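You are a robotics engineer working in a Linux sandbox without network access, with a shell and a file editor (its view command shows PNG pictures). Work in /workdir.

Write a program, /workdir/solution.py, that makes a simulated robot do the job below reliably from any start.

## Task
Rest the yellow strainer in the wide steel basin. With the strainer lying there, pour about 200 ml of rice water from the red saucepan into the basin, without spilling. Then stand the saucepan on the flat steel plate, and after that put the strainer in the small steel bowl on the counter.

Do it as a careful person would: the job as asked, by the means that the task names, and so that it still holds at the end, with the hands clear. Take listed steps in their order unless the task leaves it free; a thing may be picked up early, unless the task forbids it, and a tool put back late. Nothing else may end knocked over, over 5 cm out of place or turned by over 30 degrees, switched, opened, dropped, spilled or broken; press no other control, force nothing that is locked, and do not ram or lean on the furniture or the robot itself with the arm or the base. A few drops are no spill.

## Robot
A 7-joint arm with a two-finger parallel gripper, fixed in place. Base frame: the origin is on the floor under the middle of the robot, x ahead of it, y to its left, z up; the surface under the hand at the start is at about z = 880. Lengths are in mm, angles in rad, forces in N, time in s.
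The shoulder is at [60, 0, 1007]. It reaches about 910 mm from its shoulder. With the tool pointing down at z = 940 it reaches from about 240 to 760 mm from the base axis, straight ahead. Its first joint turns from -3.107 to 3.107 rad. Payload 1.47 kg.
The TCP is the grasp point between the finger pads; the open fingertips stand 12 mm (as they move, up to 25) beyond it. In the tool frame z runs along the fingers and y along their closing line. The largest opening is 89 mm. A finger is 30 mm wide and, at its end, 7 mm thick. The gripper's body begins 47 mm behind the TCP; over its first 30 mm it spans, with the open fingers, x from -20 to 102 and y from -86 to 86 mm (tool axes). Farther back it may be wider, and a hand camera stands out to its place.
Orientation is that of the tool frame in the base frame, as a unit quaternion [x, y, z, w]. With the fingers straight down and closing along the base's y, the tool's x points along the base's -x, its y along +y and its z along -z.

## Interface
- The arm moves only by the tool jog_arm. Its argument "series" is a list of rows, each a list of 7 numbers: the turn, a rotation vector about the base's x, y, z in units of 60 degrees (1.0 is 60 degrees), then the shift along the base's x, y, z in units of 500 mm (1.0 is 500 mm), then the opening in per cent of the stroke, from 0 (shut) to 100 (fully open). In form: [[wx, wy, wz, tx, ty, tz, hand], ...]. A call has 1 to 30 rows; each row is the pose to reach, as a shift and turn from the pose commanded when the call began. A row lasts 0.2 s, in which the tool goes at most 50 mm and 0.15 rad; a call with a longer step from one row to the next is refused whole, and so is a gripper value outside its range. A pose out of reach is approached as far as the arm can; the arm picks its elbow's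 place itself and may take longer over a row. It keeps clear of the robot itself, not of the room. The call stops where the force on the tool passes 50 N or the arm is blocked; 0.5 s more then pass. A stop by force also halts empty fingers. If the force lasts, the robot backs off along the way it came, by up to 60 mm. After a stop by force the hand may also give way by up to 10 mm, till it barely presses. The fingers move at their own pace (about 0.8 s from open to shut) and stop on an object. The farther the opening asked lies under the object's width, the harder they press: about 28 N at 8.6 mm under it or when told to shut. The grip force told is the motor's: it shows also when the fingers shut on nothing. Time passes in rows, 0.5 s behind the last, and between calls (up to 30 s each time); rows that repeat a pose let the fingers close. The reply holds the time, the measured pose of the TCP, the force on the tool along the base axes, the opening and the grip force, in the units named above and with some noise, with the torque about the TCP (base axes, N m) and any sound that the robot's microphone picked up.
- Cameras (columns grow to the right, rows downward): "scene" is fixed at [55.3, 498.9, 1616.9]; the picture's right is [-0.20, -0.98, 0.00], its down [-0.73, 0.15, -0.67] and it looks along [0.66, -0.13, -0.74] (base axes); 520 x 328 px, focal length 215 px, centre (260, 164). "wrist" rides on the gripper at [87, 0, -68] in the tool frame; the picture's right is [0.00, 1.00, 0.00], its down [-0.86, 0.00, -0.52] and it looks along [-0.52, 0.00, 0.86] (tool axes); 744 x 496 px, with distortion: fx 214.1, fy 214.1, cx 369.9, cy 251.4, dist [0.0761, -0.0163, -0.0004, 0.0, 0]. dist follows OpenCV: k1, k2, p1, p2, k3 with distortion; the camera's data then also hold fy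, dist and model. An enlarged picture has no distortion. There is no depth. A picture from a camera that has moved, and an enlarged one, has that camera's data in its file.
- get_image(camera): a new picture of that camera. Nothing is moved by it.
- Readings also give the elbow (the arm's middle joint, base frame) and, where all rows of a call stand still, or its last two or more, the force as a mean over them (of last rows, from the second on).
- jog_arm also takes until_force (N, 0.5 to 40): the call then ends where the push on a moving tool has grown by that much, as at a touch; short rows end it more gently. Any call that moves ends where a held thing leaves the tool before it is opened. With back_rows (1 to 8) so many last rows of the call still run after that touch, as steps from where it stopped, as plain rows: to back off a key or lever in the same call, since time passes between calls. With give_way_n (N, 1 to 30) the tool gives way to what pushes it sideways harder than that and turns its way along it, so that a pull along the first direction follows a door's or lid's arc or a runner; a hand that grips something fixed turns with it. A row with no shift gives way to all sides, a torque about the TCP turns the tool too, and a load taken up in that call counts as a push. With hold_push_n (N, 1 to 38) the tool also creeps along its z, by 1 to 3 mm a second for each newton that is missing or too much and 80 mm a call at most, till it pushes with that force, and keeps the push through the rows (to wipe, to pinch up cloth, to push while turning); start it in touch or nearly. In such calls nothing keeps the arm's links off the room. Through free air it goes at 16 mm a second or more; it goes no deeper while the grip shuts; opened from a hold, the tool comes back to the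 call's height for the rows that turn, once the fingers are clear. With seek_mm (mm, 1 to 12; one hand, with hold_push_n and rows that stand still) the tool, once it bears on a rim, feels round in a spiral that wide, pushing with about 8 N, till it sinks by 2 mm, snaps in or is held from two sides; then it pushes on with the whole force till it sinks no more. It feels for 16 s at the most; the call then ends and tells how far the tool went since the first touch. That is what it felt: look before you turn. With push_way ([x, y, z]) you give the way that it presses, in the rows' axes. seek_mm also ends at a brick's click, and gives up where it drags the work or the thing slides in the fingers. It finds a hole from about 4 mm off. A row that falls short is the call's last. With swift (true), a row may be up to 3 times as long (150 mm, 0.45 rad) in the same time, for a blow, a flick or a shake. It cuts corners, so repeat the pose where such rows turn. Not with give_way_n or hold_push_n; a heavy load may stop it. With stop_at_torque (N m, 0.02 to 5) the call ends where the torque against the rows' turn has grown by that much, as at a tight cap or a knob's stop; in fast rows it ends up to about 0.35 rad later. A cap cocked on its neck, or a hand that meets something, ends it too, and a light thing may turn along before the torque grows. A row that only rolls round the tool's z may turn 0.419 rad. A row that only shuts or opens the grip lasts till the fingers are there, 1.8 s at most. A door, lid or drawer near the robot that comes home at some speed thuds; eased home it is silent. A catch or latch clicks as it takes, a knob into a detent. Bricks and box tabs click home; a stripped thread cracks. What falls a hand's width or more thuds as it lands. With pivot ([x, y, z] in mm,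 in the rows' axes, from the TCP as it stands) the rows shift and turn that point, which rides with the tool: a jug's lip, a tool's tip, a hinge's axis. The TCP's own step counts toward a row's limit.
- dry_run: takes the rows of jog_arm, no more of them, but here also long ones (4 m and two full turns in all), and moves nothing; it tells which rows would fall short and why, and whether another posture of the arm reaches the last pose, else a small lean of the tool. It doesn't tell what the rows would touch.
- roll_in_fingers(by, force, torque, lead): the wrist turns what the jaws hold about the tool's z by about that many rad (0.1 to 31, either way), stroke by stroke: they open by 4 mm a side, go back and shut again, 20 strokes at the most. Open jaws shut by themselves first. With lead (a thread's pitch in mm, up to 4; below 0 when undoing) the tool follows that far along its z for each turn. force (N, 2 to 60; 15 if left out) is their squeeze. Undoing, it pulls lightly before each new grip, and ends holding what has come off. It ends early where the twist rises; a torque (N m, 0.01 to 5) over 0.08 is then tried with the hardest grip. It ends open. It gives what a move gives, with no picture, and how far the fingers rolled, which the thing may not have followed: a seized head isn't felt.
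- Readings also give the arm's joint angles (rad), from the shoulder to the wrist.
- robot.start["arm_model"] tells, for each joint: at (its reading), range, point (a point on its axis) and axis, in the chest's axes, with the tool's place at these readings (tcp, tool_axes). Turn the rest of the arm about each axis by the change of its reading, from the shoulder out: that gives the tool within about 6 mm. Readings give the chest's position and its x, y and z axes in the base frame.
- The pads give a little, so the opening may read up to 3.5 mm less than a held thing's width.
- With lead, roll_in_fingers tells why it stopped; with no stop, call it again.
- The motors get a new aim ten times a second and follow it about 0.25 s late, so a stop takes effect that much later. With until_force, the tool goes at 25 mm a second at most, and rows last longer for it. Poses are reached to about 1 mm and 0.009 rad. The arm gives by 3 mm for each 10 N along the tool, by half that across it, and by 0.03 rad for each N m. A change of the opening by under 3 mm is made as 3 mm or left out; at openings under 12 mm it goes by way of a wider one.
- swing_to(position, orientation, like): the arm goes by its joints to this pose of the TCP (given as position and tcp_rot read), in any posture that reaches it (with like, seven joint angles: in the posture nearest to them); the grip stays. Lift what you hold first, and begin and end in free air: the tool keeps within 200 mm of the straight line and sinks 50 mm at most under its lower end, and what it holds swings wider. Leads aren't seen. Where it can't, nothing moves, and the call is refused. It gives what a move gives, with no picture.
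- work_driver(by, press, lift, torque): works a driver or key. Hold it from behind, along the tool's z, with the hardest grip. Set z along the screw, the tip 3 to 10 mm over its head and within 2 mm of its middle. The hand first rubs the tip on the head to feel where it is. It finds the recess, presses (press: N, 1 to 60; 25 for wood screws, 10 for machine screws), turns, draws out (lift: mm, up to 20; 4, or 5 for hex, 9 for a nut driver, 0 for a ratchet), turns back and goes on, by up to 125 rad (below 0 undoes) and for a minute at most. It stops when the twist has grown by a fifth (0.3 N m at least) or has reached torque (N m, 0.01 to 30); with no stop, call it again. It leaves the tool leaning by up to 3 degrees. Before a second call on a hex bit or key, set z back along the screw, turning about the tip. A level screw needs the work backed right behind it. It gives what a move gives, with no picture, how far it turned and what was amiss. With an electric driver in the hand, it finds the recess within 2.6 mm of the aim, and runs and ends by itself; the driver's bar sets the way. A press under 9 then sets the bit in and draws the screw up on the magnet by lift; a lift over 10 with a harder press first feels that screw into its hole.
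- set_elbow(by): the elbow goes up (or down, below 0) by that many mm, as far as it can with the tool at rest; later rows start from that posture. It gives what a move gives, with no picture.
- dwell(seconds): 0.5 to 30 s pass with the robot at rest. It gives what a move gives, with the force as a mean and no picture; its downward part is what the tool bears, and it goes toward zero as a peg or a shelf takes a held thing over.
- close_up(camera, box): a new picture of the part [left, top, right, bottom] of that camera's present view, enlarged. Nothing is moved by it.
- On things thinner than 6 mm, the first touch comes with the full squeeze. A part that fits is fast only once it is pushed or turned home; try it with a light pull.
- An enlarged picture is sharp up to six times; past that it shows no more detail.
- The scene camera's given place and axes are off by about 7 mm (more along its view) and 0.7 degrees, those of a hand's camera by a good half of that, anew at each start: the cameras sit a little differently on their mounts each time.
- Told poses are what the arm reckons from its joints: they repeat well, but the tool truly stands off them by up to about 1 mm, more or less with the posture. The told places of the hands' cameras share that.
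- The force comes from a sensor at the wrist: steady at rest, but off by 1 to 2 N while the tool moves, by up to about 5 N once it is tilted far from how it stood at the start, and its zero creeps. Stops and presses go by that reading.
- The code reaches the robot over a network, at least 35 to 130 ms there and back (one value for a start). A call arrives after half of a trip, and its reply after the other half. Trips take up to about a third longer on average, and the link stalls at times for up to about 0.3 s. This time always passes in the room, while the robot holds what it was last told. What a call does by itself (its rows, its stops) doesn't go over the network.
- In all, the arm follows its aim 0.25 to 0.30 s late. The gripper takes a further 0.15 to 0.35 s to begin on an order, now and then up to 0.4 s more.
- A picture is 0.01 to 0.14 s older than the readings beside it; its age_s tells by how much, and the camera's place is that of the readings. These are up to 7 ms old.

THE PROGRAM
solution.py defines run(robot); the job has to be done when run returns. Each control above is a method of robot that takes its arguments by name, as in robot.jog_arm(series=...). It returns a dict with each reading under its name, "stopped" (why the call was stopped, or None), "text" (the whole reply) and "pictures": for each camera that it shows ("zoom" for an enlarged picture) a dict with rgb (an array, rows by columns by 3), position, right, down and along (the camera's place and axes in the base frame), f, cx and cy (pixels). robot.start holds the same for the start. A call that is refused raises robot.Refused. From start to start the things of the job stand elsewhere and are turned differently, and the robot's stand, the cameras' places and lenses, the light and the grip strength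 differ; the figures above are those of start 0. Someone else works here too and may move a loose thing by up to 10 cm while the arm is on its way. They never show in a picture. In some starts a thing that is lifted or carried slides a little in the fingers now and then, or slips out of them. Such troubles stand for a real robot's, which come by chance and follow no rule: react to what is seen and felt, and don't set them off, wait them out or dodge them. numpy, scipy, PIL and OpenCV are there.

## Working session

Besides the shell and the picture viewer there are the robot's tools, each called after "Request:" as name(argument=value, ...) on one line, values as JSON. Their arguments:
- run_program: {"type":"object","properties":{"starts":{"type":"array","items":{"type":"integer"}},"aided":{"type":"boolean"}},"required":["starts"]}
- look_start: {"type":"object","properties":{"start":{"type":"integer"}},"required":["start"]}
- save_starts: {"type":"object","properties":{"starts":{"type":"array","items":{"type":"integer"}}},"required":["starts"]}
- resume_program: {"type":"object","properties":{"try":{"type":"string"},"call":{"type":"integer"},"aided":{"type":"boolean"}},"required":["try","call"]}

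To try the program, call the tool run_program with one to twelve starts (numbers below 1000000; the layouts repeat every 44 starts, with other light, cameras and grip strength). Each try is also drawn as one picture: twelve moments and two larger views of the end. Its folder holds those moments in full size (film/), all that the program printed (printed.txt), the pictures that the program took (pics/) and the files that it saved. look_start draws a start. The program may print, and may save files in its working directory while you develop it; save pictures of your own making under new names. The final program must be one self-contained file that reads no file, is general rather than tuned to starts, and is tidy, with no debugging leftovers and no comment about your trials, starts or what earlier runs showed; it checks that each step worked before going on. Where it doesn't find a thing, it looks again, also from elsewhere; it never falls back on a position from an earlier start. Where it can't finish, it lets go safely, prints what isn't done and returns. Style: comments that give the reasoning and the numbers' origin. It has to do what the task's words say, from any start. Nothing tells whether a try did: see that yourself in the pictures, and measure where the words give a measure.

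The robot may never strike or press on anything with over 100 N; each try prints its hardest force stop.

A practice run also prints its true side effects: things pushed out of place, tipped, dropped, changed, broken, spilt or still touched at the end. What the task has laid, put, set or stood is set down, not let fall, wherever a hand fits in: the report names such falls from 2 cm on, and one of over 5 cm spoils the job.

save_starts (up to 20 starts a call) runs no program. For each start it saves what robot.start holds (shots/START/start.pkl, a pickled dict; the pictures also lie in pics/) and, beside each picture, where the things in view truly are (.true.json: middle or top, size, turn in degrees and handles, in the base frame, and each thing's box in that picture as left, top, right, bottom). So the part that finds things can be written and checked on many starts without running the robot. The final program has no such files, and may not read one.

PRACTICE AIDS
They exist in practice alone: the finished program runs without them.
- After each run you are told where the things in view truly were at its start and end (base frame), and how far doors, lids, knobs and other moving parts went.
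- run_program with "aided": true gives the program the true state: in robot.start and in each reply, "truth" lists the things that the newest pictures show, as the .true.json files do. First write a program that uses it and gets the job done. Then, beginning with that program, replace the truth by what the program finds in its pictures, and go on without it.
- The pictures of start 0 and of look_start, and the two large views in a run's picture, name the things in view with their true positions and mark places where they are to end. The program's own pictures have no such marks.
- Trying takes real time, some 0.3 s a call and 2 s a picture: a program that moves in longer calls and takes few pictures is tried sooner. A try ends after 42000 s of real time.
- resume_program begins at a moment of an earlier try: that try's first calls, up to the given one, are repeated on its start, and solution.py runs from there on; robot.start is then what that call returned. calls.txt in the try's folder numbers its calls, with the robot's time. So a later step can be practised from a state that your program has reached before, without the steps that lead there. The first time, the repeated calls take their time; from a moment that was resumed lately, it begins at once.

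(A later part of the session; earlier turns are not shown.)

```bash
cd /workdir; ls; ls dev src; cat dev/build.sh; cat src/00_head.py src/10_geom.py src/20_kin.py src/30_arm.py
```

```text
__pycache__
dev
pics
runs
shots
solution.py
src
start0
dev:
a1.py
a10.py
a2.py
a3.py
a4.py
a5.py
a6.py
a7.py
a8.py
a9.py
build.sh
cal.pkl
collect.py
ed.py
ev.py
exp_dry.py
exp_flow.py
exp_g.py
exp_w.py
fit.py
fit2.py
hook.py
kin.py
level.py
lg.py
lib0.py
m_scene0.png
m_wrist0.png
mock.py
mont.py
off.py
pan.pkl
pour1.py
pr.sh
rect.py
replay.py
solution_024.py
src_old
t1.py
t10.py
t11.py
t12.py
t13.py
t14.py
t15.py
t16.py
t17.py
t18.py
t19.py
t2.py
t20.py
t21.py
t22.py
t23.py
t24.py
t3.py
t4.py
t5.py
t6.py
t7.py
t8.py
t9.py
v.png
view.py
x_bias.py

src:
00_head.py
10_geom.py
20_kin.py
30_arm.py
40_view.py
45_things.py
50_room.py
60_plan.py
65_eyes.py
70_job.py
#!/bin/bash
# build.sh [extra files...]: src parts (+ dev extras) -> solution.py
cd /workdir; python3 - "$@" <<'P'
import glob,sys
parts=[open(f).read().strip('\n') for f in sorted(glob.glob('src/*.py'))+sys.argv[1:]]
open('solution.py','w').write('\n\n\n'.join(parts)+'\n')
P
python3 -m py_compile solution.py && wc -l solution.py
"""Rest the strainer in the basin, pour 200 ml of rice water through it, and put pan and strainer away.

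The hand camera finds the vessels by their rims and the strainer by its yellow outline. Each
thing is looked at from close by before the hand goes to it, and once more on arrival. The
strainer is held by its handle and the saucepan by its wall, where the camera sees both how
the pan hangs in the fingers and how high the water stands. The level tells how far to tip;
level and weight together tell how much was poured.

Lengths are in mm, angles in rad, forces in N. Poses and frames are 4 x 4 matrices in the base frame.
"""
from collections import namedtuple
from itertools import chain

import cv2
import numpy as np
from scipy.optimize import least_squares
from scipy.spatial.transform import Rotation

# ---------------------------------------------------------------- the robot, from its description

COUNTER = 880.0
SHOULDER = np.array([60.0, 0.0, 1007.0])
STROKE = 89.0
ROW = 0.2                        # seconds
STRETCHED = 0.40                 # the elbow joint's reading with the arm straight
ARM_RADIUS = 65.0                # the thickest link, with a margin
LEAST_SLACK = 0.05               # to a joint's limit, as the arm's model is a few mm off
HAND_POINTS = np.array([[0, 0, 25], [102, 0, -47], [102, 0, -90], [0, 86, -55], [0, -86, -55], [-40, 0, -60],
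                        [-45, 0, -150], [45, 0, -150], [0, 50, -150], [0, -50, -150]], float)
MAP_LOW, MAP_HIGH, MAP_CELL = (-200, -900), (1100, 1000), 4.0        # all of the counter within reach
TRAVEL = COUNTER + 130           # clears the strainer's handle as it sticks out of the basin
# The longest step of a row, in mm and rad: just within the limits; calm enough for water; lifting off.
BRISK, GENTLE, CREEP = (48.0, 0.14), (28.0, 0.09), (8.0, 0.05)

# ---------------------------------------------------------------- the things, measured in pictures

Vessel = namedtuple("Vessel", "name radius height")                  # of the rim
BASIN = Vessel("steel basin", 101.7, 78.5)
BOWL = Vessel("steel bowl", 68.5, 53.0)
PLATE = Vessel("steel plate", 106.5, 19.0)
PAN = Vessel("saucepan", 80.5, 75.0)
STRAINER = Vessel("strainer", 41.0, 40.0)
FLOOR = 4.0                      # a vessel's floor over its foot

CUP_FOOT, HANDLE_THICKNESS = 28.0, 5.0                               # the strainer's
STRAINER_TIP, LOOP_TIP = 152.0, 66.0                                 # its two ends, from the cup's middle
HANDLE_HALF_WIDTH = [58, 80, 125, 138], [12.4, 11.8, 13.1, 12.9]     # along its handle
STRAINER_PIECES = [((-62, 5), (-38, 11)),                            # loop, neck and handle,
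                   ((35, 21), (58, 12)),                             # as (place, half width)
                   ((58, 12), (145, 13), (152, 7))]

HANDLE_RISE = [85, 130, 175, 232], [67, 76, 82, 83]                  # the pan's handle: radius, height
PAN_OUTSIDE = [0, 68, 75], [71, 75, 80.5]                            # its wall: height, radius
PAN_LIP, PAN_SHOULDER, PAN_FOOT = (80.5, 74.5), (74.8, 72.7), (72.6, 4.8)    # circles: radius, height
PAN_BORE = 71.0                  # its inner radius where the water stands
ML_PER_MM = 18.0                 # of the level as it shows at the gauging tilt; calibrated by weighing
ML_PER_DEGREE = 20.0             # of further tilt, once the water runs

# ---------------------------------------------------------------- the handling

WANTED, ENOUGH = 200.0, 180.0    # ml
MOVED = 125.0                    # someone may move a thing by 100 mm, and its place is a little uncertain
MARGIN = 8.0                     # kept round the things: four times the error of a close look
TRIES = 7
GRIPPED = {STRAINER: 25.0, PAN: 5.2}         # the opening on the handle, and on the curved wall
OPENING = {STRAINER: 48.0, PAN: 33.0}        # 11 mm to spare on either side of the handle, or of the lip
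PAN_PINCH = 72.0, 46.0           # radius, height: so deep that the flared lip rests on top of the pad
PAN_HANG = np.radians(4)         # how far the full pan sags in the pads
GAUGING = np.radians(14)         # a tilt far from overflowing, with the fingertip out of the water
# ---------------------------------------------------------------- frames

X, Y, Z = np.eye(3)
DOWN = np.diag([1.0, -1.0, -1.0, 1.0])      # fingers down, camera side toward +x


class Trouble(Exception):
    """A step did not work; the text says why."""


def shift(v):
    T = np.eye(4)
    T[:3, 3] = v
    return T


def turn(rotvec):
    T = np.eye(4)
    T[:3, :3] = Rotation.from_rotvec(rotvec).as_matrix()
    return T


def apply(T, points):
    """Points (..., 3) given in the frame T, in T's parent frame; T may be a stack."""
    points = np.asarray(points, float)
    if T.ndim == 2:
        return points @ T[:3, :3].T + T[:3, 3]
    return points @ np.swapaxes(T[..., :3, :3], -1, -2) + T[..., None, :3, 3]


def standing(xy, heading=0.0, z=COUNTER):
    """The frame of an upright thing."""
    return shift([xy[0], xy[1], z]) @ turn(heading * Z)


def heading_of(T):
    return np.arctan2(T[1, 0], T[0, 0])


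def tilt_of(T):
    return np.arccos(np.clip(T[2, 2], -1, 1))


def angle_between(A, B):
    return np.arccos(np.clip((np.trace(A[:3, :3].T @ B[:3, :3]) - 1) / 2, -1, 1))


def wrap(angle):
    return (angle + np.pi) % (2 * np.pi) - np.pi


def circle(radius, z=0.0, n=72):
    a = np.arange(n) * 2 * np.pi / n
    return np.stack([radius * np.cos(a), radius * np.sin(a), np.full(n, float(z))], -1)


def segment(a, b, n):
    return np.linspace(np.asarray(a, float), np.asarray(b, float), n)


def polar(point):
    """Azimuth and distance of a point, seen from above the shoulder."""
    dx, dy = point[0] - SHOULDER[0], point[1] - SHOULDER[1]
    return np.arctan2(dy, dx), np.hypot(dx, dy)


def to_arm_terms(T):
    """Tool poses as (azimuth, radius, z, twist against the azimuth, two leans).

    A straight line in these terms goes round the robot, never winds the last joint
    through its gap, and keeps a level load level.
    """
    dx, dy = T[..., 0, 3] - SHOULDER[0], T[..., 1, 3] - SHOULDER[1]
    azimuth = np.arctan2(dy, dx)
    R = T[..., :3, :3] @ DOWN[:3, :3]
    heading = np.arctan2(R[..., 1, 0] - R[..., 0, 1], R[..., 0, 0] + R[..., 1, 1])
    lean = (Rotation.from_rotvec(-heading[..., None] * Z) * Rotation.from_matrix(R)).as_rotvec()
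    return np.stack([azimuth, np.hypot(dx, dy), T[..., 2, 3], wrap(heading - azimuth),
                     lean[..., 0], lean[..., 1]], -1)


def from_arm_terms(terms):
    azimuth, radius, z, twist, lean_x, lean_y = np.moveaxis(terms, -1, 0)
    R = (Rotation.from_rotvec((azimuth + twist)[..., None] * Z)
         * Rotation.from_rotvec(np.stack([lean_x, lean_y, 0 * z], -1))).as_matrix()
    T = np.zeros(z.shape + (4, 4))
    T[..., :3, :3] = R @ DOWN[:3, :3]
    T[..., 0, 3] = SHOULDER[0] + radius * np.cos(azimuth)
    T[..., 1, 3] = SHOULDER[1] + radius * np.sin(azimuth)
    T[..., 2, 3], T[..., 3, 3] = z, 1
    return T


def line(A, B):
    """The straight way between two poses, as a function of fractions from 0 to 1."""
    rotvec = Rotation.from_matrix(B[:3, :3] @ A[:3, :3].T).as_rotvec()

    def way(fractions):
        T = np.tile(np.eye(4), (len(fractions), 1, 1))
        T[:, :3, :3] = Rotation.from_rotvec(np.outer(fractions, rotvec)).as_matrix() @ A[:3, :3]
        T[:, :3, 3] = A[:3, 3] + np.outer(fractions, B[:3, 3] - A[:3, 3])
        return T
    return way


def arc(A, B):
    """The way round the robot between two poses, as a function of fractions."""
    a, b = to_arm_terms(A), to_arm_terms(B)
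    return lambda fractions: from_arm_terms(a + np.outer(fractions, b - a))


def through(knots, places):
    """Poses on the straight ways between the knots; a place of 1.5 is halfway from the second to the third."""
    legs = np.minimum(places.astype(int), len(knots) - 2)
    return np.concatenate([line(knots[i], knots[i + 1])([place - i]) for i, place in zip(legs, places)])


def steps_needed(way, mm, rad):
    """How many even steps keep each one under these sizes."""
    T = way(np.linspace(0, 1, 13))
    length = np.linalg.norm(np.diff(T[:, :3, 3], axis=0), axis=1).max() * 12
    angle = max(angle_between(A, B) for A, B in zip(T, T[1:])) * 12
    return max(1, int(np.ceil(max(length / mm, angle / rad))))


def sampled(ways, mm=45.0, rad=0.2):
    return np.concatenate([way(np.linspace(0, 1, steps_needed(way, mm, rad) + 1)[1:])
                           for way in ways])
# ---------------------------------------------------------------- the arm's reach

class Kinematics:
    """The arm as robot.start describes it; every method works on stacks of postures."""

    def __init__(self, start):
        model = start["arm_model"]
        chest = np.array(start["chest axes"]).T
        origin = np.array(start["chest position"])
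        self.zero = np.array(model["at"])
        self.limits = np.array(model["range"])
        self.limits[3, 0] = STRETCHED
        self.points = np.array(model["point"]) @ chest.T + origin
        axes = np.array(model["axis"]) @ chest.T
        self.axes = axes / np.linalg.norm(axes, axis=1, keepdims=True)
        self.cross = [np.cross(np.eye(3), axis) for axis in self.axes]
        self.tool = shift(chest @ model["tcp"] + origin)
        self.tool[:3, :3] = Rotation.from_matrix(chest @ np.array(model["tool_axes"]).T).as_matrix()

    def forward(self, q):
        """Tool poses, and a point on and the direction of each joint's axis."""
        T = np.tile(np.eye(4), (len(q), 1, 1))
        points, axes = np.empty((2, len(q), 7, 3))
        for i, K in enumerate(self.cross):
            points[:, i] = T[:, :3, :3] @ self.points[i] + T[:, :3, 3]
            axes[:, i] = T[:, :3, :3] @ self.axes[i]
            angle = (q[:, i] - self.zero[i])[:, None, None]
            T[:, :3, :3] = T[:, :3, :3] @ (np.eye(3) + np.sin(angle) * K + (1 - np.cos(angle)) * K @ K)
            T[:, :3, 3] = points[:, i] - T[:, :3, :3] @ self.points[i]
        return T @ self.tool, points, axes

    def step(self, q, goals, rounds=2):
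        """Least joint motion toward the goals, which is how the robot follows rows."""
        for _ in range(rounds):
            T, points, axes = self.forward(q)
            # 300 mm, a link's length, makes shifts and turns comparable.
            move = (goals[:, :3, 3] - T[:, :3, 3]) / 300
            spin = np.cross(T[:, :3, :3], goals[:, :3, :3], axis=1).sum(2) / 2
            J = np.concatenate([np.cross(axes, T[:, None, :3, 3] - points) / 300, axes], 2)
            error = np.concatenate([move, spin], 1)[..., None]
            change = (J @ np.linalg.solve(np.swapaxes(J, 1, 2) @ J + 1e-3 * np.eye(6), error))[..., 0]
            q = q + change / np.maximum(1, np.abs(change).max(1, keepdims=True) / 0.5)
            q[:, 3] = np.maximum(q[:, 3], STRETCHED + 0.02)
        return q

    def natural(self, goals):
        """Elbow-up postures for these poses, led there from the middle of the reach."""
        terms = to_arm_terms(goals)
        q = np.tile([0.0, 0.0, 0.0, 1.6, 0.0, 1.54, 0.0], (len(goals), 1))
        q[:, 0], q[:, 6] = terms[:, 0], -terms[:, 3]
        begin = to_arm_terms(self.forward(q)[0])
        begin[:, 3] = terms[:, 3]
        for fraction in np.linspace(0, 1, 7)[1:]:
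            q = self.step(q, from_arm_terms(begin + fraction * (terms - begin)), 1)
        return self.step(q, goals, 3)

    def trace(self, q, poses):
        """The postures that the arm goes through along these poses, from posture q."""
        postures = [np.array([q], float)]
        for T in poses:
            postures.append(self.step(postures[-1], T[None]))
        return np.concatenate(postures[1:])

    def slack(self, q, goals, load=None):
        """How far the postures are from trouble, in rad; 200 mm of clearance counts as 1.

        load holds points of a carried thing, in the tool frame.
        """
        T, points, _ = self.forward(q)
        joints = np.minimum(q - self.limits[:, 0], self.limits[:, 1] - q).min(1)
        missed = np.linalg.norm(T[:, :3, 3] - goals[:, :3, 3], axis=1) > 4
        hand = apply(T, HAND_POINTS)
        if load is not None:
            hand = np.concatenate([hand, apply(T, load)], 1)
        column = distance_to_segment(hand, SHOULDER - 400 * Z, SHOULDER)
        upper_arm = distance_to_segment(hand, SHOULDER, points[:, 2, None])
        clear = np.minimum(column, upper_arm).min(1) - ARM_RADIUS
        # Elbow and wrist have to stay above what stands on the counter.
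        clear = np.minimum(clear, points[:, 3:6, 2].min(1) - ARM_RADIUS - (COUNTER + 90))
        return np.where(missed, -1.0, np.minimum(joints, clear / 200))


def distance_to_segment(points, a, b):
    along = b - a
    t = np.clip(((points - a) * along).sum(-1) / (along * along).sum(-1), 0, 1)
    return np.linalg.norm(points - a - t[..., None] * along, axis=-1)
# ---------------------------------------------------------------- moving

class Arm:
    """Moves the tool along ways of absolute poses and checks that it got there."""

    def __init__(self, robot):
        self.robot = robot
        self.kinematics = Kinematics(robot.start)
        self.reply = robot.start
        self.pose = self.measured()             # the commanded pose, which rows refer to
        self.opening = STROKE

    def measured(self):
        T = shift(self.reply["position"])
        T[:3, :3] = Rotation.from_quat(self.reply["tcp_rot"]).as_matrix()
        return T

    @property
    def joints(self):
        return np.array(self.reply["joint angles"])

    @property
    def width(self):
        return self.reply["grip_width"]

    def rows(self, poses):
        turns = Rotation.from_matrix(poses[:, :3, :3] @ self.pose[:3, :3].T).as_rotvec() / (np.pi / 3)
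        shifts = (poses[:, :3, 3] - self.pose[:3, 3]) / 500
        return np.c_[turns, shifts, np.full(len(poses), 100 * self.opening / STROKE)].tolist()

    def jog(self, poses, **options):
        """One call. Returns None if it ran through, else why it did not."""
        try:
            self.reply = self.robot.jog_arm(series=self.rows(poses), **options)
        except self.robot.Refused as refusal:
            raise Trouble(f"a move was refused ({refusal})")
        reached = self.measured()
        # The full pan bends the arm by about half of these limits.
        short = (np.linalg.norm(reached[:3, 3] - poses[-1, :3, 3]) > 6
                 or angle_between(reached, poses[-1]) > 0.07)
        why = self.reply["stopped"] or ("fell short" if short else None)
        self.pose = reached if why else poses[-1].copy()
        return why

    def run(self, poses):
        """One row for each pose, in as many calls as that takes."""
        for i in range(0, len(poses), 30):
            why = self.jog(poses[i:i + 30])
            if why:
                raise Trouble(f"a move ended early ({why})")

    def follow(self, ways, pace=BRISK):
        """Run the ways, each call speeding up and slowing down smoothly."""
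        for way in ways:
            # A cosine ramp's fastest row is pi/2 times the mean; a call has 30 rows.
            rows = int(np.ceil(steps_needed(way, *pace) * np.pi / 2))
            calls = int(np.ceil(rows / 30))
            ramp = (1 - np.cos(np.linspace(0, np.pi, int(np.ceil(rows / calls)) + 1)[1:])) / 2
            for i in range(calls):
                self.run(way((i + ramp) / calls))

    def move(self, goal, pace=BRISK):
        self.follow([line(self.pose, goal)], pace)

    def feel(self, goal, force, mm=2.0):
        """Creep toward the goal in rows of that many mm; True if a touch ended it."""
        way = line(self.pose, goal)
        poses = way(np.linspace(0, 1, steps_needed(way, mm, 0.05) + 1)[1:])
        for i in range(0, len(poses), 30):
            why = self.jog(poses[i:i + 30], until_force=force)
            if why == "fell short":
                raise Trouble("a place is out of reach")
            if why:
                return True
        return False

    def grip(self, opening):
        if opening != self.opening:
            self.opening = opening
            self.jog(self.pose[None])

    def rest(self, seconds):
        self.reply = self.robot.dwell(seconds=seconds)

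    def weigh(self):
        """The load in grams, up to an offset that depends on the pose.

        After each move the sensor settles some 15 g off, so this is the mean over a few small lifts.
        """
        forces = []
        for _ in range(5):
            self.run(np.array([shift(3 * Z) @ self.pose] + [self.pose] * 3))
            forces.append(self.reply["ft_force"][2])
        return -np.mean(forces) / 9.81e-3

    def slack_along(self, poses, load=None):
        return self.kinematics.slack(self.kinematics.trace(self.joints, poses), poses, load).min()

    def robot_agrees(self, poses):
        """The robot's own check of a way, which knows its true shape and the camera's pole."""
        keep = np.unique(np.linspace(0, len(poses) - 1, 30).round().astype(int))
        try:
            return "would fall short" not in self.robot.dry_run(series=self.rows(poses[keep]))
        except self.robot.Refused:
            return True                          # too long to be checked in one piece

    def swing(self, goal):
        """Go to the goal by the joints, into the elbow-up posture."""
        try:
            self.reply = self.robot.swing_to(
                position=goal[:3, 3].tolist(),
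                orientation=Rotation.from_matrix(goal[:3, :3]).as_quat().tolist(),
                like=self.kinematics.natural(goal[None])[0].tolist())
        except self.robot.Refused:
            return False
        self.pose = self.measured()
        return not self.reply["stopped"]
```

```bash
cd /workdir; cat src/60_plan.py src/65_eyes.py
```

```text
# ---------------------------------------------------------------- grasps and stations

def strainer_grasps():
    """Tool poses in the strainer's frame, with their costs: a pinch across the handle.

    130 mm from the cup the handle's sides are parallel; the other places are for when a
    rim is in the fingers' way. Best is the camera on the cup's side and leaning back, where
    it sees the whole strainer; the other way round is for a handle otherwise out of reach.
    """
    return [(shift([along, 0, -HANDLE_THICKNESS / 2]) @ turn(flip * Z) @ DOWN @ turn(np.radians(lean) * Y)
             @ shift(-9.5 * Z), cost + extra)
            for along, extra in ((130, 0), (141, 2), (100, 4))
            for flip, lean, cost in ((np.pi, 20, 0), (np.pi, 35, 0), (np.pi, 0, 1),
                                     (0, 0, 3), (0, 20, 3.3), (0, 35, 3.6))]


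def pan_grasps():
    """Tool poses in the pan's frame, with their costs: a pinch on the wall beside the handle.

    The pads take next to no twist, so on the handle the full pan would swing down. On the
    wall it hangs by PAN_HANG, which the tool's tilt makes up for. The pan pours away from
    the hand, so the hand stays on the handle's half or near it. A lean along the wall adds
    reach, but leaves only a corner of the pad under the lip.
    """
    def grasp(where, flip, lean):
        # The gripper's body, 47 mm behind the TCP and 20 mm aside, has to stay above the lip.
        height = max(PAN_PINCH[1], PAN.height + 3 - 47 * np.cos(lean) + 20 * np.sin(lean))
        return (turn(where * Z) @ shift([PAN_PINCH[0], 0, height]) @ turn(PAN_HANG * Y)
                @ turn(flip * Z) @ DOWN @ turn(lean * Y))

    return [(grasp(side * where, flip, lean), 6 * lean + 0.4 * abs(where - np.pi / 2))
            for side in (1, -1) for where in np.radians([60, 90, 115])
            for flip in (np.pi / 2, -np.pi / 2) for lean in np.radians([0, 14, 27, 35])]


def pick_station(frame, grasp):
    """Tool poses: 60 mm back along the fingers, the grasp, and lifted a little."""
    tool = frame @ grasp
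    return np.array([tool @ shift(-60 * Z), tool, shift(25 * Z) @ tool])


def set_down_station(frames, hover):
    """For each resting frame: that many mm above it, then the frame itself."""
    return np.stack([shift(hover * Z) @ frames, frames], 1)


def strainer_station(vessel, centre):
    """The strainer in a vessel, for every heading.

    In the basin the cup goes in the middle. The bowl is so narrow that the loop meets
    the rim: 9 mm more that way lays it on the rim safely, with the cup hanging inside.
    """
    aside = -9 if vessel.radius < LOOP_TIP + 10 else 0
    frames = resting_in(vessel, centre, centre + circle(aside, n=24)[:, :2], np.arange(24) * np.pi / 12)
    return set_down_station(frames, COUNTER + vessel.height + STRAINER.height + 20 - frames[0, 2, 3])


def plate_station(centre):
    """The pan on the plate, for every heading; off the middle only to be within reach."""
    inward = (SHOULDER[:2] - centre) / polar(centre)[1]
    frames = np.array([standing(centre + off * inward, heading, COUNTER + FLOOR)
                       for off in (0, 15) for heading in np.arange(24) * np.pi / 12])
    return set_down_station(frames, PLATE.height + 20), np.repeat([0, 1.0], 24)


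def pouring_frames(lip, heading, side, tilts):
    """Pan frames tilted about the lip, which points along heading; side is the lip's bearing on the pan."""
    return np.array([standing(lip, heading, 0.0) @ turn(tilt * Y) @ shift([-PAN.radius, 0, -PAN.height])
                     @ turn(-side * Z) for tilt in tilts])


def pour_station(cup, grasp, steepest, room):
    """The pan over the strainer's cup, for every heading: level, then from the gauging tilt to the steepest.

    A slow stream clings to the pan's wall and lands up to 40 mm behind the lip, so the lip
    goes 20 mm beyond the cup's middle. The pan comes in high, is gauged well clear of the
    basin, and pours from as low as it can go, since water that falls far splashes out.
    """
    side = np.arctan2(-grasp[1, 3], -grasp[0, 3])
    inward = (SHOULDER[:2] - cup) / polar(cup)[1]
    tilts, clearances = np.r_[0, np.linspace(GAUGING, steepest, 5)], [30, 16, 6, 6, 6, 6]
    choices, costs = [], []
    for off in (0, 20, 45):                              # off the middle only to be within reach
        for ahead, heading in zip(circle(20, n=24), np.arange(24) * np.pi / 12):
            frames = pouring_frames(cup + ahead[:2] + off * inward, heading, side, tilts)
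            heights = room.overlap(apply(frames, BODIES[PAN])) + clearances
            frames[:, 2, 3] += heights
            choices.append(frames)
            costs.append(off / 10 + max(0, heights[-2] - COUNTER - BASIN.height - 45) / 5)
    return np.array(choices), np.array(costs)


def brink(level):
    """The tilt beyond which water at this level leaves the pan, if reached at 2 degrees a second and held for 2 s.

    The line is measured: the water stands some 8 mm higher over the lip than geometry alone gives.
    """
    return np.radians(35.4 + (30 - level) * ML_PER_MM / ML_PER_DEGREE)


class Planner:
    """Rates stations, and takes the arm to the best one by a way that is clear."""

    def __init__(self, arm):
        self.arm = arm
        self.kinematics = arm.kinematics

    def rate(self, tools, body, room):
        """A cost for each choice of tool poses (choices, poses, 4, 4); infinite if it won't do."""
        points = apply(tools, body)
        costs = np.where(room.overlap(points).max(1) < 0, room.crowding(points).max(1), np.inf)
        clear = np.isfinite(costs)
        if clear.any():
            goals = tools[clear].reshape(-1, 4, 4)
            q = self.kinematics.natural(goals)
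            slack = self.kinematics.slack(q, goals, body[::3]).reshape(clear.sum(), -1).min(1)
            twist = np.abs(q[:, 6]).reshape(clear.sum(), -1).max(1)
            strain = 0.15 * twist + 15 * np.maximum(0, 0.6 - slack) ** 2
            costs[clear] += np.where(slack > LEAST_SLACK, strain, np.inf)
        return costs

    def way_up(self, pose, body):
        """Poses from this one to travelling height: straight up while in reach, then inward."""
        terms = np.tile(to_arm_terms(pose), (2, 7, 1))
        rise = max(0, TRAVEL - apply(pose, body)[:, 2].min())
        terms[0, :, 2] += np.linspace(rise, 0, 7)
        terms[1, :, 2] += rise
        terms[1, :, 1] -= 25 * np.arange(7)
        poses = from_arm_terms(terms.reshape(-1, 6))
        slack = self.kinematics.slack(self.kinematics.natural(poses), poses, body[::3])
        up, inward = np.minimum(slack, 0.25).reshape(2, 7).argmax(1)
        return [pose, poses[up], poses[7 + inward]]

    def routes(self, goal, body):
        """Lists of ways to the goal: up, round the robot directly or by a middle radius, down."""
        begin = self.arm.pose
        if np.linalg.norm(goal[:3, 3] - begin[:3, 3]) < 30 and angle_between(begin, goal) < 0.3:
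            yield [line(begin, goal)]
        up, down = self.way_up(begin, body), self.way_up(goal, body)[::-1]
        for radius in (None, 450, 380, 530):
            terms = to_arm_terms(np.array([up[-1], down[0]]))
            terms[:, 1] = radius or terms[:, 1]
            poses = [*up, *from_arm_terms(terms), *down]
            yield [arc(A, B) for A, B in zip(poses, poses[1:])
                   if not np.allclose(A, B, atol=0.01)] or [line(begin, goal)]

    def go(self, tools, costs, body, room, pace=BRISK):
        """Go to the first pose of the cheapest choice that can be followed; returns that choice."""
        # Leaving a station, the hand may begin inside the margins, but not go deeper.
        deepest = max(0, room.overlap(apply(self.arm.pose, body)))
        tightest = np.clip(self.arm.slack_along(self.arm.pose[None], body[::3]) - 0.01, 0, LEAST_SLACK)
        for i in np.argsort(costs)[:10]:
            if not np.isfinite(costs[i]):
                break
            onward = [line(A, B) for A, B in zip(tools[i], tools[i, 1:])]
            rated = []
            for ways in self.routes(tools[i, 0], body):
                poses = sampled(ways, 15, 0.06)
                points = apply(poses, body)
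                if room.overlap(points).max() <= deepest:
                    rated.append((room.crowding(points).sum() + 0.1 * len(poses), ways))
            for _, ways in sorted(rated, key=lambda route: route[0]):
                poses = sampled(ways + onward)
                if self.arm.slack_along(poses, body[::3]) > tightest and self.arm.robot_agrees(poses):
                    self.arm.follow(ways, pace)
                    return i
        raise Trouble("there is no clear way within reach")
# ---------------------------------------------------------------- keeping track of the things

class Worker:
    """The arm, its hand camera, and what is known of the things."""

    def __init__(self, robot):
        self.robot = robot
        self.arm = Arm(robot)
        self.planner = Planner(self.arm)
        self.frames = {}             # where each thing stands that is not in the hand
        self.held = None             # the thing in the hand, and
        self.grasp = None            # the tool's pose in that thing's frame
        self.released = None         # the thing that was last set down
        self.level = PAN.height / 2  # of the water in the pan, as last gauged
        self.margin = MARGIN
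        self.first_places = {}       # where the vessels stood at the start
        self.camera_error = np.zeros(6)
        self.first_picture, self.first_pose = robot.start["pictures"]["wrist"], self.arm.pose
        self.mount = apply(np.linalg.inv(self.first_pose), self.first_picture["position"])
        along = np.asarray(self.first_picture["along"]) @ self.first_pose[:3, :3]
        self.nadir = np.arctan2(-along[0], along[2])     # the lean that points the camera down

    def place(self, thing):
        return self.frames[thing][:2, 3]

    def distance(self, thing, other):
        return np.linalg.norm(self.place(thing) - self.place(other))

    def room(self, *without):
        return Room({thing: frame for thing, frame in self.frames.items() if thing not in without}, self.margin)

    def body(self, thing, grasp):
        """Points of the hand and of the thing in it, if any, in the tool frame."""
        if thing is None:
            return hand_body(self.arm.opening)
        return np.concatenate([hand_body(OPENING[thing]), apply(np.linalg.inv(grasp), BODIES[thing])])

    def go(self, tools, costs=0.0, without=()):
        """Take the hand to the best of a station's choices, and return that choice."""
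        body = self.body(self.held, self.grasp)
        costs = costs + self.planner.rate(tools, body, self.room(*without))
        return tools[self.planner.go(tools, costs, body, self.room(), GENTLE if self.held is PAN else BRISK)]

    # ---- pictures

    def view_of(self, picture, tool):
        view = View(picture)
        view.correct(self.camera_error)
        view.hide_hand(tool, self.arm.width)
        return view

    def hide_held(self, view, tool):
        if self.held:
            frame, points = tool @ np.linalg.inv(self.grasp), BODIES[self.held]
            handle = points[:, 0] > self.held.radius - 1
            view.hide(apply(frame, points[~handle][::3]), 5)
            view.hide(apply(frame, points[handle]), 5)
        return view

    def picture(self):
        """A new view from the hand, and the tool's pose for it."""
        if self.held and self.arm.width < GRIPPED[self.held] / 4:
            raise Trouble(f"the {self.held.name} slipped out")
        tool = self.arm.measured()
        return self.view_of(self.robot.get_image(camera="wrist")["pictures"]["wrist"], tool), tool

    def follow_pan(self, view, tool, slosh):
        """Note how the pan hangs in the fingers; returns its water level, or None if it isn't made out."""
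        found = find_pan_in_hand(view, tool @ np.linalg.inv(self.grasp), self.grasp, self.level, slosh)
        if found:
            self.grasp = np.linalg.inv(found[0]) @ tool
        return found and found[1]

    def glance(self):
        """A new picture of the room. It also shows how the held thing sits in the fingers."""
        view, tool = self.picture()
        if self.held is PAN:
            self.follow_pan(view, tool, slosh=0.15)
        elif self.held is STRAINER:
            believed = tool @ np.linalg.inv(self.grasp)
            seen = find_strainer_in_hand(view, believed, self.grasp)
            if seen is not None and displacement(STRAINER, believed, seen) > 10:     # the fit's own error
                self.grasp = np.linalg.inv(seen) @ tool
        return self.hide_held(view, tool)

    def camera_above(self, azimuth, radius, z, lean, twist=0):
        """The tool pose that puts the camera there, leaning outward by that much, then twisted about the upright."""
        T = turn((azimuth + twist) * Z) @ turn(-lean * Y) @ DOWN
        T[:3, 3] = [SHOULDER[0] + radius * np.cos(azimuth), SHOULDER[1] + radius * np.sin(azimuth), z]
        return T @ shift(-self.mount)

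    # ---- finding the things

    def unfold(self):
        """Swing from wherever the arm is into the elbow-up posture, high over the counter."""
        azimuth = polar(self.arm.pose[:3, 3])[0]
        for radius, z in ((450, 1400), (400, 1350), (500, 1320), (380, 1450)):
            if self.arm.swing(self.camera_above(azimuth, radius, z, self.nadir)):
                return
        raise Trouble("the arm finds no way into its working posture")

    def survey(self):
        """Find the five things from high up. The first time, calibrate the camera on their rims."""
        self.unfold()
        self.released, views = None, []
        # Four views take in all that the arm can reach; a second round looks from elsewhere.
        for azimuths, radius in (((-0.8, -0.15, 0.5, 1.15), 450), ((-1.1, -0.45, 0.2, 0.85, 1.5), 560)):
            for azimuth in azimuths[::1 if polar(self.arm.pose[:3, 3])[0] < 0.2 else -1]:
                self.arm.follow([arc(self.arm.pose, self.camera_above(azimuth, radius, 1420, self.nadir))])
                views.append(self.glance())
            places = find_vessels(views)
            found = {vessel: standing(xy) for vessel, xy in places.items()}
            found[STRAINER] = find_strainer_anywhere(views, places)
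            # Later on things may hide each other; those keep the place where they were last seen.
            frames = {**self.frames, **{thing: frame for thing, frame in found.items() if frame is not None}}
            missing = [thing.name for thing in BODIES if thing not in frames]
            if not missing:
                self.frames = frames
                if not self.first_places:
                    self.first_places = places
                    views.append(self.view_of(self.first_picture, self.first_pose))
                    self.camera_error = mounting_error(views, places)
                return
        raise Trouble("these are not to be seen: " + ", ".join(missing))

    def viewpoints(self, xy):
        """Tool poses from which to look at a place, and how poor each one's view is."""
        azimuth, radius = polar(xy)
        sideways = np.array([0, -90, 90, -180, 180]) / radius
        if self.held is PAN:                             # it stays level, so only the twist is free
            options = np.stack(np.meshgrid(
                azimuth + sideways, radius - np.array([-30, 50, 130, 210, 290]),
                TRAVEL + self.grasp[2, 3] + np.array([10, 70]), np.arange(-5, 6) * 0.5,
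                *to_arm_terms(self.grasp)[4:]), -1).reshape(-1, 6)
            tools = from_arm_terms(options[options[:, 1] > 280])
        else:
            tools = np.array([self.camera_above(azimuth + aside, near, 1280,
                                                self.nadir - 0.2 + np.arctan2(radius - near, 340), twist)
                              for aside in sideways for twist in (0, -1, 1)
                              for near in np.clip(radius - np.array([30, -60, 120]), 380, 680)])
        # Any picture serves as a template for what the hand and its load hide.
        template = self.hide_held(self.view_of(self.first_picture, self.first_pose), self.first_pose)
        rings = np.concatenate([circle(60, n=12), circle(110, n=24), circle(170, n=12)])
        rings += np.r_[xy, COUNTER + 50]
        seen = template.sample(apply(self.first_pose @ np.linalg.inv(tools), rings))[0]
        rays = rings - apply(tools, self.mount[None])
        steep = rays[..., 2] ** 2 / (rays ** 2).sum(-1)
        twisting = np.abs(to_arm_terms(tools)[:, 3] - to_arm_terms(self.arm.pose)[3])
        return tools, 10 * (1 - (seen * steep).mean(1)) + 0.2 * twisting

    def recognise(self, view, thing):
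        """The frame of a thing that is within MOVED of where it was, or None."""
        near = self.place(thing)
        if thing is STRAINER:
            return self.recognise_strainer(view, near)
        others = {other: self.place(other) for other in self.frames
                  if other not in (thing, STRAINER) and self.distance(thing, other) > 60}
        foot = FLOOR if thing is PAN and self.distance(PAN, PLATE) < 60 else 0.0
        found = find_rim(view, thing._replace(height=thing.height + foot), near, MOVED, others)
        if not found:
            return None
        heading = heading_of(self.frames[thing])
        if thing is PAN and not (self.released is PAN and np.linalg.norm(found[0] - near) < 12):
            heading = find_handle(view, found[0], foot)
        return None if heading is None else standing(found[0], heading, COUNTER + foot)

    def recognise_strainer(self, view, near):
        """It lies in a vessel or stands on the counter; where its cup is tells which."""
        vessels = [vessel for vessel in self.frames if vessel is not STRAINER]
        for vessel in sorted(vessels, key=lambda vessel: self.distance(STRAINER, vessel)):
            if self.distance(STRAINER, vessel) < MOVED + vessel.radius:
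                frame = self.recognise(view, vessel)
                if frame is not None:
                    self.frames[vessel] = frame
                    frame = find_strainer_in(view, vessel, self.place(vessel))
                if frame is not None:
                    return frame
        frame = find_strainer_on_counter(view, near - MOVED - 200, near + MOVED + 200)
        if frame is not None and all(np.linalg.norm(frame[:2, 3] - self.place(vessel)) > vessel.radius
                                     for vessel in vessels):
            return frame
        return None

    def locate(self, thing):
        """Look at a thing from close by, and again from elsewhere till it is found."""
        tools, costs = self.viewpoints(self.place(thing))
        for _ in range(4):
            pose = self.go(tools[:, None], costs)[0]
            if thing is PAN:                             # half-shut fingers hide its handle
                self.arm.grip(STROKE)
            frame = self.recognise(self.glance(), thing)
            if frame is not None:
                self.frames[thing] = frame
                return
            # Another place moves the glints; another twist, what the fingers hide.
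            costs = (costs + 5 * (np.linalg.norm(tools[:, :3, 3] - pose[:3, 3], axis=1) < 80)
                     + (tools[:, :3, 1] @ pose[:3, 1] > 0.8))
        raise Trouble(f"the {thing.name} is not to be seen")

    def moved_from_afar(self, vessel):
        """How far the fixed camera sees a vessel from its place; its first picture tells its error."""
        misses = []
        for reply, place in ((self.robot.start, self.first_places[vessel]),
                             (self.robot.get_image(camera="scene"), self.place(vessel))):
            spots, scores = rim_scores([View(reply["pictures"]["scene"])], vessel, place - MOVED, place + MOVED)
            misses.append(spots.reshape(-1, 2)[scores.argmax()] - place)
        return np.linalg.norm(misses[1] - misses[0])

    def still_there(self, thing):
        view, frame = self.glance(), self.frames[thing]
        if thing is PAN:
            found = find_pan_in_hand(view, frame, shift([PAN_PINCH[0], 0, PAN_PINCH[1]]), self.level, 0.05)
            if not found or displacement(PAN, frame, found[0]) > 12:
                return False
            self.level = found[1]
            return True
        shows = is_at(view, thing, frame)
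        return self.moved_from_afar(thing) < 15 if shows is None else shows

    def approach(self, thing, station, content=None):
        """Find a thing, or its content and so both, and go to its station; returns the tool poses there.

        A last glance tells whether the thing was moved meanwhile, or the load has slid.
        """
        doubted = None
        self.locate(content or thing)
        for _ in range(TRIES):
            if not self.held:
                self.arm.grip(OPENING[thing])
            tools, grasp = self.go(*station()), self.grasp
            # Found in the same place by a second look, it is only hard to see from the station.
            confirmed = doubted is not None and displacement(thing, doubted, self.frames[thing]) < 6
            if not self.still_there(thing) and not confirmed:
                doubted = self.frames[thing]
                self.locate(content or thing)
            elif not self.held:
                return tools
            elif displacement(self.held, np.linalg.inv(grasp), np.linalg.inv(self.grasp)) < 10:
                return tools @ np.linalg.inv(grasp) @ self.grasp
        raise Trouble(f"things won't keep still by the {thing.name}")
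```

```bash
cd /workdir; cat src/70_job.py
```

```text
# ---------------------------------------------------------------- the job

class Job(Worker):
    """The steps. Each can be begun again after trouble, and checks its own result."""

    def __init__(self, robot):
        super().__init__(robot)
        self.origin = None           # where the held thing stood, and
        self.first_grasp = None      # how it was taken
        self.pan_side = np.zeros(2)  # the direction from the basin to where the pan will be held
        self.poured = 0.0            # ml
        self.regripped = False

    # ---- taking and setting down

    def rate_grasps(self, thing, grasps, stations):
        """Pick poses and their costs, counting the best way to serve each later station."""
        picks = np.array([pick_station(self.frames[thing], grasp) for grasp, _ in grasps])
        costs = self.planner.rate(picks, hand_body(OPENING[thing]), self.room(thing))
        for i, (grasp, cost) in enumerate(grasps):
            costs[i] += cost
            for station in stations:
                if np.isfinite(costs[i]):
                    tools, extra, without = station(grasp)
                    rated = self.planner.rate(tools, self.body(thing, grasp), self.room(thing, *without))
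                    costs[i] += (rated + extra).min()
        return picks, costs, [thing]

    def take(self, thing, grasps, stations):
        """Grasp a thing in a way that suits the later stations, and lift it."""
        if self.held is thing:
            return
        self.put_back()
        arm = self.arm
        hover, tool, lifted = self.approach(thing, lambda: self.rate_grasps(thing, grasps, stations))
        if not arm.feel(tool, 6, mm=5):
            arm.grip(0)
            arm.rest(0.5)
            if abs(arm.width - GRIPPED[thing]) < 3.5:    # the pads give by that much
                self.origin = self.frames.pop(thing)
                self.grasp = self.first_grasp = np.linalg.inv(self.origin) @ tool
                self.held = thing
                arm.move(lifted, CREEP)
                self.glance()
                return
            arm.grip(OPENING[thing])
        arm.move(hover, GENTLE)
        raise Trouble(f"the fingers missed the {thing.name}")

    def set_down(self, tool):
        """Lower what is held till it bears, and let go.

        The last stretch goes slowly; it is as long as the thing's height in the hand is uncertain.
        """
        arm, (force, leeway) = self.arm, (4.0, 11) if self.held is PAN else (1.5, 22)
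        if arm.feel(shift(leeway * Z) @ tool, force + 1.5, mm=5):
            if self.held is STRAINER:
                self.allow_for_droop()
            arm.move(shift(20 * Z) @ arm.pose, GENTLE)
            raise Trouble(f"the {self.held.name} met something on the way down")
        arm.feel(shift(-leeway * Z) @ tool, force, mm=1.5)
        self.release()

    def allow_for_droop(self):
        """The strainer met the floor early, so it has swung down that far, unseen behind the fingers."""
        frames = nudged(self.held_frame(), shift(self.grasp[0, 3] * X),
                        [(0, 0)] * 4 + [(0, -0.9), (0, 0)], [1, 1, 1, 1, 46, 1])
        lowest = apply(frames, BODIES[STRAINER])[..., 2].min(1)
        self.grasp = np.linalg.inv(frames[np.abs(lowest - COUNTER - FLOOR).argmin()]) @ self.arm.pose

    def held_frame(self):
        return self.arm.pose @ np.linalg.inv(self.grasp)

    def release(self):
        arm = self.arm
        self.frames[self.held] = self.held_frame()
        arm.grip(OPENING[self.held])
        arm.rest(0.5)
        self.released, self.held, self.grasp = self.held, None, None
        # At the end of its reach the hand can only draw back if it leans as it goes.
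        ways = [line(arm.pose, arm.pose @ shift(-60 * Z) @ turn(lean * Y)) for lean in (0, 0.3, -0.3)]
        arm.follow([max(ways, key=lambda way: min(arm.slack_along(sampled([way])), 2 * LEAST_SLACK))], GENTLE)

    def put_back(self):
        """Set what is held down where it was taken from."""
        if self.held:
            below = [thing for thing in self.frames if np.linalg.norm(self.place(thing) - self.origin[:2, 3]) < 60]
            self.go(set_down_station(self.origin[None], 90 if below else 40) @ self.grasp, 0.0, below)
            self.glance()
            self.set_down(self.origin @ self.grasp)

    # ---- the strainer

    def strainer_lies_in(self, vessel):
        return (STRAINER in self.frames and self.distance(STRAINER, vessel) < vessel.radius - 35
                and self.frames[STRAINER][2, 3] < COUNTER + vessel.height + 12)

    def lay_strainer(self, vessel, shun=np.zeros(2)):
        """Move the strainer into a vessel, its handle turned away from the direction shun."""
        def station(grasp):
            frames = strainer_station(vessel, self.place(vessel))
            costs = 3 * np.maximum(0, 0.5 + frames[:, 0, :2, 0] @ shun)
            if vessel is BASIN:                          # it has to be taken from there again
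                picks = frames[:, 1:] @ pick_station(np.eye(4), grasps[0][0])
                costs += np.minimum(2, self.planner.rate(picks, hand_body(OPENING[STRAINER]), self.room(STRAINER)))
            return frames @ grasp, costs, [vessel]

        grasps = strainer_grasps()
        self.take(STRAINER, grasps, [station])
        self.set_down(self.approach(vessel, lambda: station(self.grasp))[1])
        self.locate(STRAINER)
        if not self.strainer_lies_in(vessel):
            raise Trouble(f"the strainer does not lie in the {vessel.name}")

    def rest_strainer_in_basin(self):
        """The strainer's handle has to point away from where the pan will come from."""
        if self.held is None:
            self.locate(PAN)
            stations = [lambda grasp: self.pouring(grasp, BASIN), self.on_plate]
            grasps = pan_grasps()
            grasp = grasps[self.rate_grasps(PAN, grasps, stations)[1].argmin()][0]
            tools, costs, without = self.pouring(grasp, BASIN)
            costs = costs + self.planner.rate(tools, self.body(PAN, grasp), self.room(PAN, *without))
            side = tools[costs.argmin(), 0, :2, 3] - self.place(BASIN)
            self.pan_side = side / np.linalg.norm(side)
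        self.lay_strainer(BASIN, self.pan_side)

    def put_strainer_in_bowl(self):
        self.lay_strainer(BOWL)

    # ---- the pan

    def further_tilt(self):
        """How far beyond the brink the pan has to go for what is still to be poured."""
        return np.radians((WANTED - self.poured) / ML_PER_DEGREE)

    def pouring(self, grasp, into=STRAINER):
        steepest = brink(self.level) + self.further_tilt() + np.radians(7)       # with some to spare
        frames, costs = pour_station(self.place(into), grasp, steepest, self.room(PAN))
        return frames @ grasp, costs, [BASIN]

    def on_plate(self, grasp):
        frames, costs = plate_station(self.place(PLATE))
        return frames @ grasp, costs, [PLATE]

    def ready_to_pour(self):
        """The pouring station, unless the pan has to be put down first."""
        if not self.strainer_lies_in(BASIN):
            self.put_back()
            raise Trouble("the strainer no longer lies in the basin")
        if self.grasp[2, 3] > self.first_grasp[2, 3] + 10 and not self.regripped:    # the lip is between the pads
            self.regripped = True
            self.put_back()
            raise Trouble("the saucepan slid toward the fingertips")
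        return self.pouring(self.grasp)

    def gauge(self):
        """The pan's content in ml, each up to an offset: by the water's level (NaN if unseen) and by weight."""
        weight = self.arm.weigh()                        # meanwhile the water calms down
        level = self.follow_pan(*self.picture(), slosh=0.01)
        self.level = level or self.level
        return np.array([(level or np.nan) * ML_PER_MM, weight])

    def tilt(self, frames, begin, end, rate, hold=0):
        """Take the pan along its frames from one tilt to another, in degrees a second, after a hold in s."""
        rows = max(1, int(np.ceil(np.degrees(abs(end - begin)) / rate / ROW)))
        angles = np.r_[np.full(round(hold / ROW), begin), np.linspace(begin, end, rows + 1)[1:]]
        places = np.interp(angles, [tilt_of(frame) for frame in frames], np.arange(len(frames)))
        self.arm.run(through(frames, places) @ self.grasp)

    def tip(self, frames, first, last):
        """From the gauging tilt briskly to just before the first, slowly to the last, and back."""
        first = max(GAUGING, first - np.radians(5))
        try:
            self.tilt(frames, GAUGING, first, 8)
            self.tilt(frames, first, last, 2)
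            self.tilt(frames, last, GAUGING, 10, hold=1.6)       # a call's own end makes up the 2 s
        except Trouble:
            self.arm.move(frames[1] @ self.grasp, GENTLE)        # or the water would run on

    def pour(self):
        """Tip for the whole amount, gauge, and tip again if more than a tenth is missing."""
        if self.poured > ENOUGH:
            return
        if not self.strainer_lies_in(BASIN):
            self.rest_strainer_in_basin()
        self.take(PAN, pan_grasps(), [self.pouring, self.on_plate])
        frames = self.approach(BASIN, self.ready_to_pour, STRAINER) @ np.linalg.inv(self.grasp)
        self.tilt(frames, 0, GAUGING, 8)
        content = self.gauge()
        first = brink(self.level)
        for _ in range(3):
            if displacement(PAN, self.held_frame(), frames[1]) > 8:      # it has slid in the fingers
                self.arm.move(frames[1] @ self.grasp, CREEP)
                content = self.gauge()
            last = min(first + self.further_tilt(), tilt_of(frames[-1]))
            self.tip(frames, first, last)
            before, content = content, self.gauge()
            # The level is the finer measure, but its fit can go astray; the weight is good to some 13 ml.
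            seen, weighed = before - content
            self.poured += (2 * seen + weighed) / 3 if abs(seen - weighed) < 40 else weighed
            if self.poured > ENOUGH:
                break
            # The tip ended while the water still ran, and a swing in the fingers may have cut it short.
            first = last - np.radians(0.5) + min(0, tilt_of(self.held_frame()) - GAUGING)
        self.arm.move(frames[0] @ self.grasp, CREEP)
        if self.poured <= ENOUGH:
            raise Trouble(f"only {self.poured:.0f} ml are poured")

    def stand_pan_on_plate(self):
        self.take(PAN, pan_grasps(), [self.on_plate])
        self.set_down(self.approach(PLATE, lambda: self.on_plate(self.grasp))[1])
        if not self.still_there(PAN):
            self.locate(PAN)
        if self.distance(PAN, PLATE) > 28:               # then its foot would be on the plate's rim
            raise Trouble("the saucepan does not stand on the plate")

    # ---- trouble

    def recover(self):
        """Note whether the load was lost, and get the empty hand out from among the things."""
        arm = self.arm
        arm.rest(1)
        if self.held and arm.width < GRIPPED[self.held] / 4:
            frame = self.held_frame()
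            height = STRAINER.height if self.held is STRAINER else 0
            self.frames[self.held] = standing(frame[:2, 3], heading_of(frame), COUNTER + height)
            self.released = self.held = self.grasp = None
        if not self.held:
            arm.grip(max(arm.opening, OPENING[PAN]))
            arm.move(self.planner.way_up(arm.pose, self.body(None, None))[1], GENTLE)

    def attempt(self, step):
        """Try a step again after trouble: with half the margins, and every second time from a new survey."""
        for failures in range(TRIES):
            self.margin = MARGIN / 2 if failures else MARGIN
            try:
                if failures:
                    self.recover()
                if failures and failures % 2 == 0 and self.frames:
                    self.put_back()
                    self.recover()
                    self.survey()
                return step()
            except Trouble as trouble:
                last = trouble
        raise last

    def let_go(self):
        """Put the load back, or else lower it till it bears; then take the hand away."""
        def lower():
            if self.held:
                self.arm.feel(shift((COUNTER - self.arm.pose[2, 3]) * Z) @ self.arm.pose, 6, mm=4)
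                self.release()

        for action in (self.recover, self.put_back, lower, self.recover):
            try:
                action()
            except Trouble as trouble:
                print(f"While letting go, {trouble}.")


def run(robot):
    job = Job(robot)
    steps = {"find the things": job.survey,
             "rest the strainer in the basin": job.rest_strainer_in_basin,
             "pour the rice water": job.pour,
             "stand the saucepan on the plate": job.stand_pan_on_plate,
             "put the strainer in the bowl": job.put_strainer_in_bowl}
    for i, step in enumerate(steps.values()):
        try:
            job.attempt(step)
        except Trouble as trouble:
            job.let_go()
            print(f"Stopped because {trouble}. Not done: {'; '.join(list(steps)[i:])}.")
            return
```

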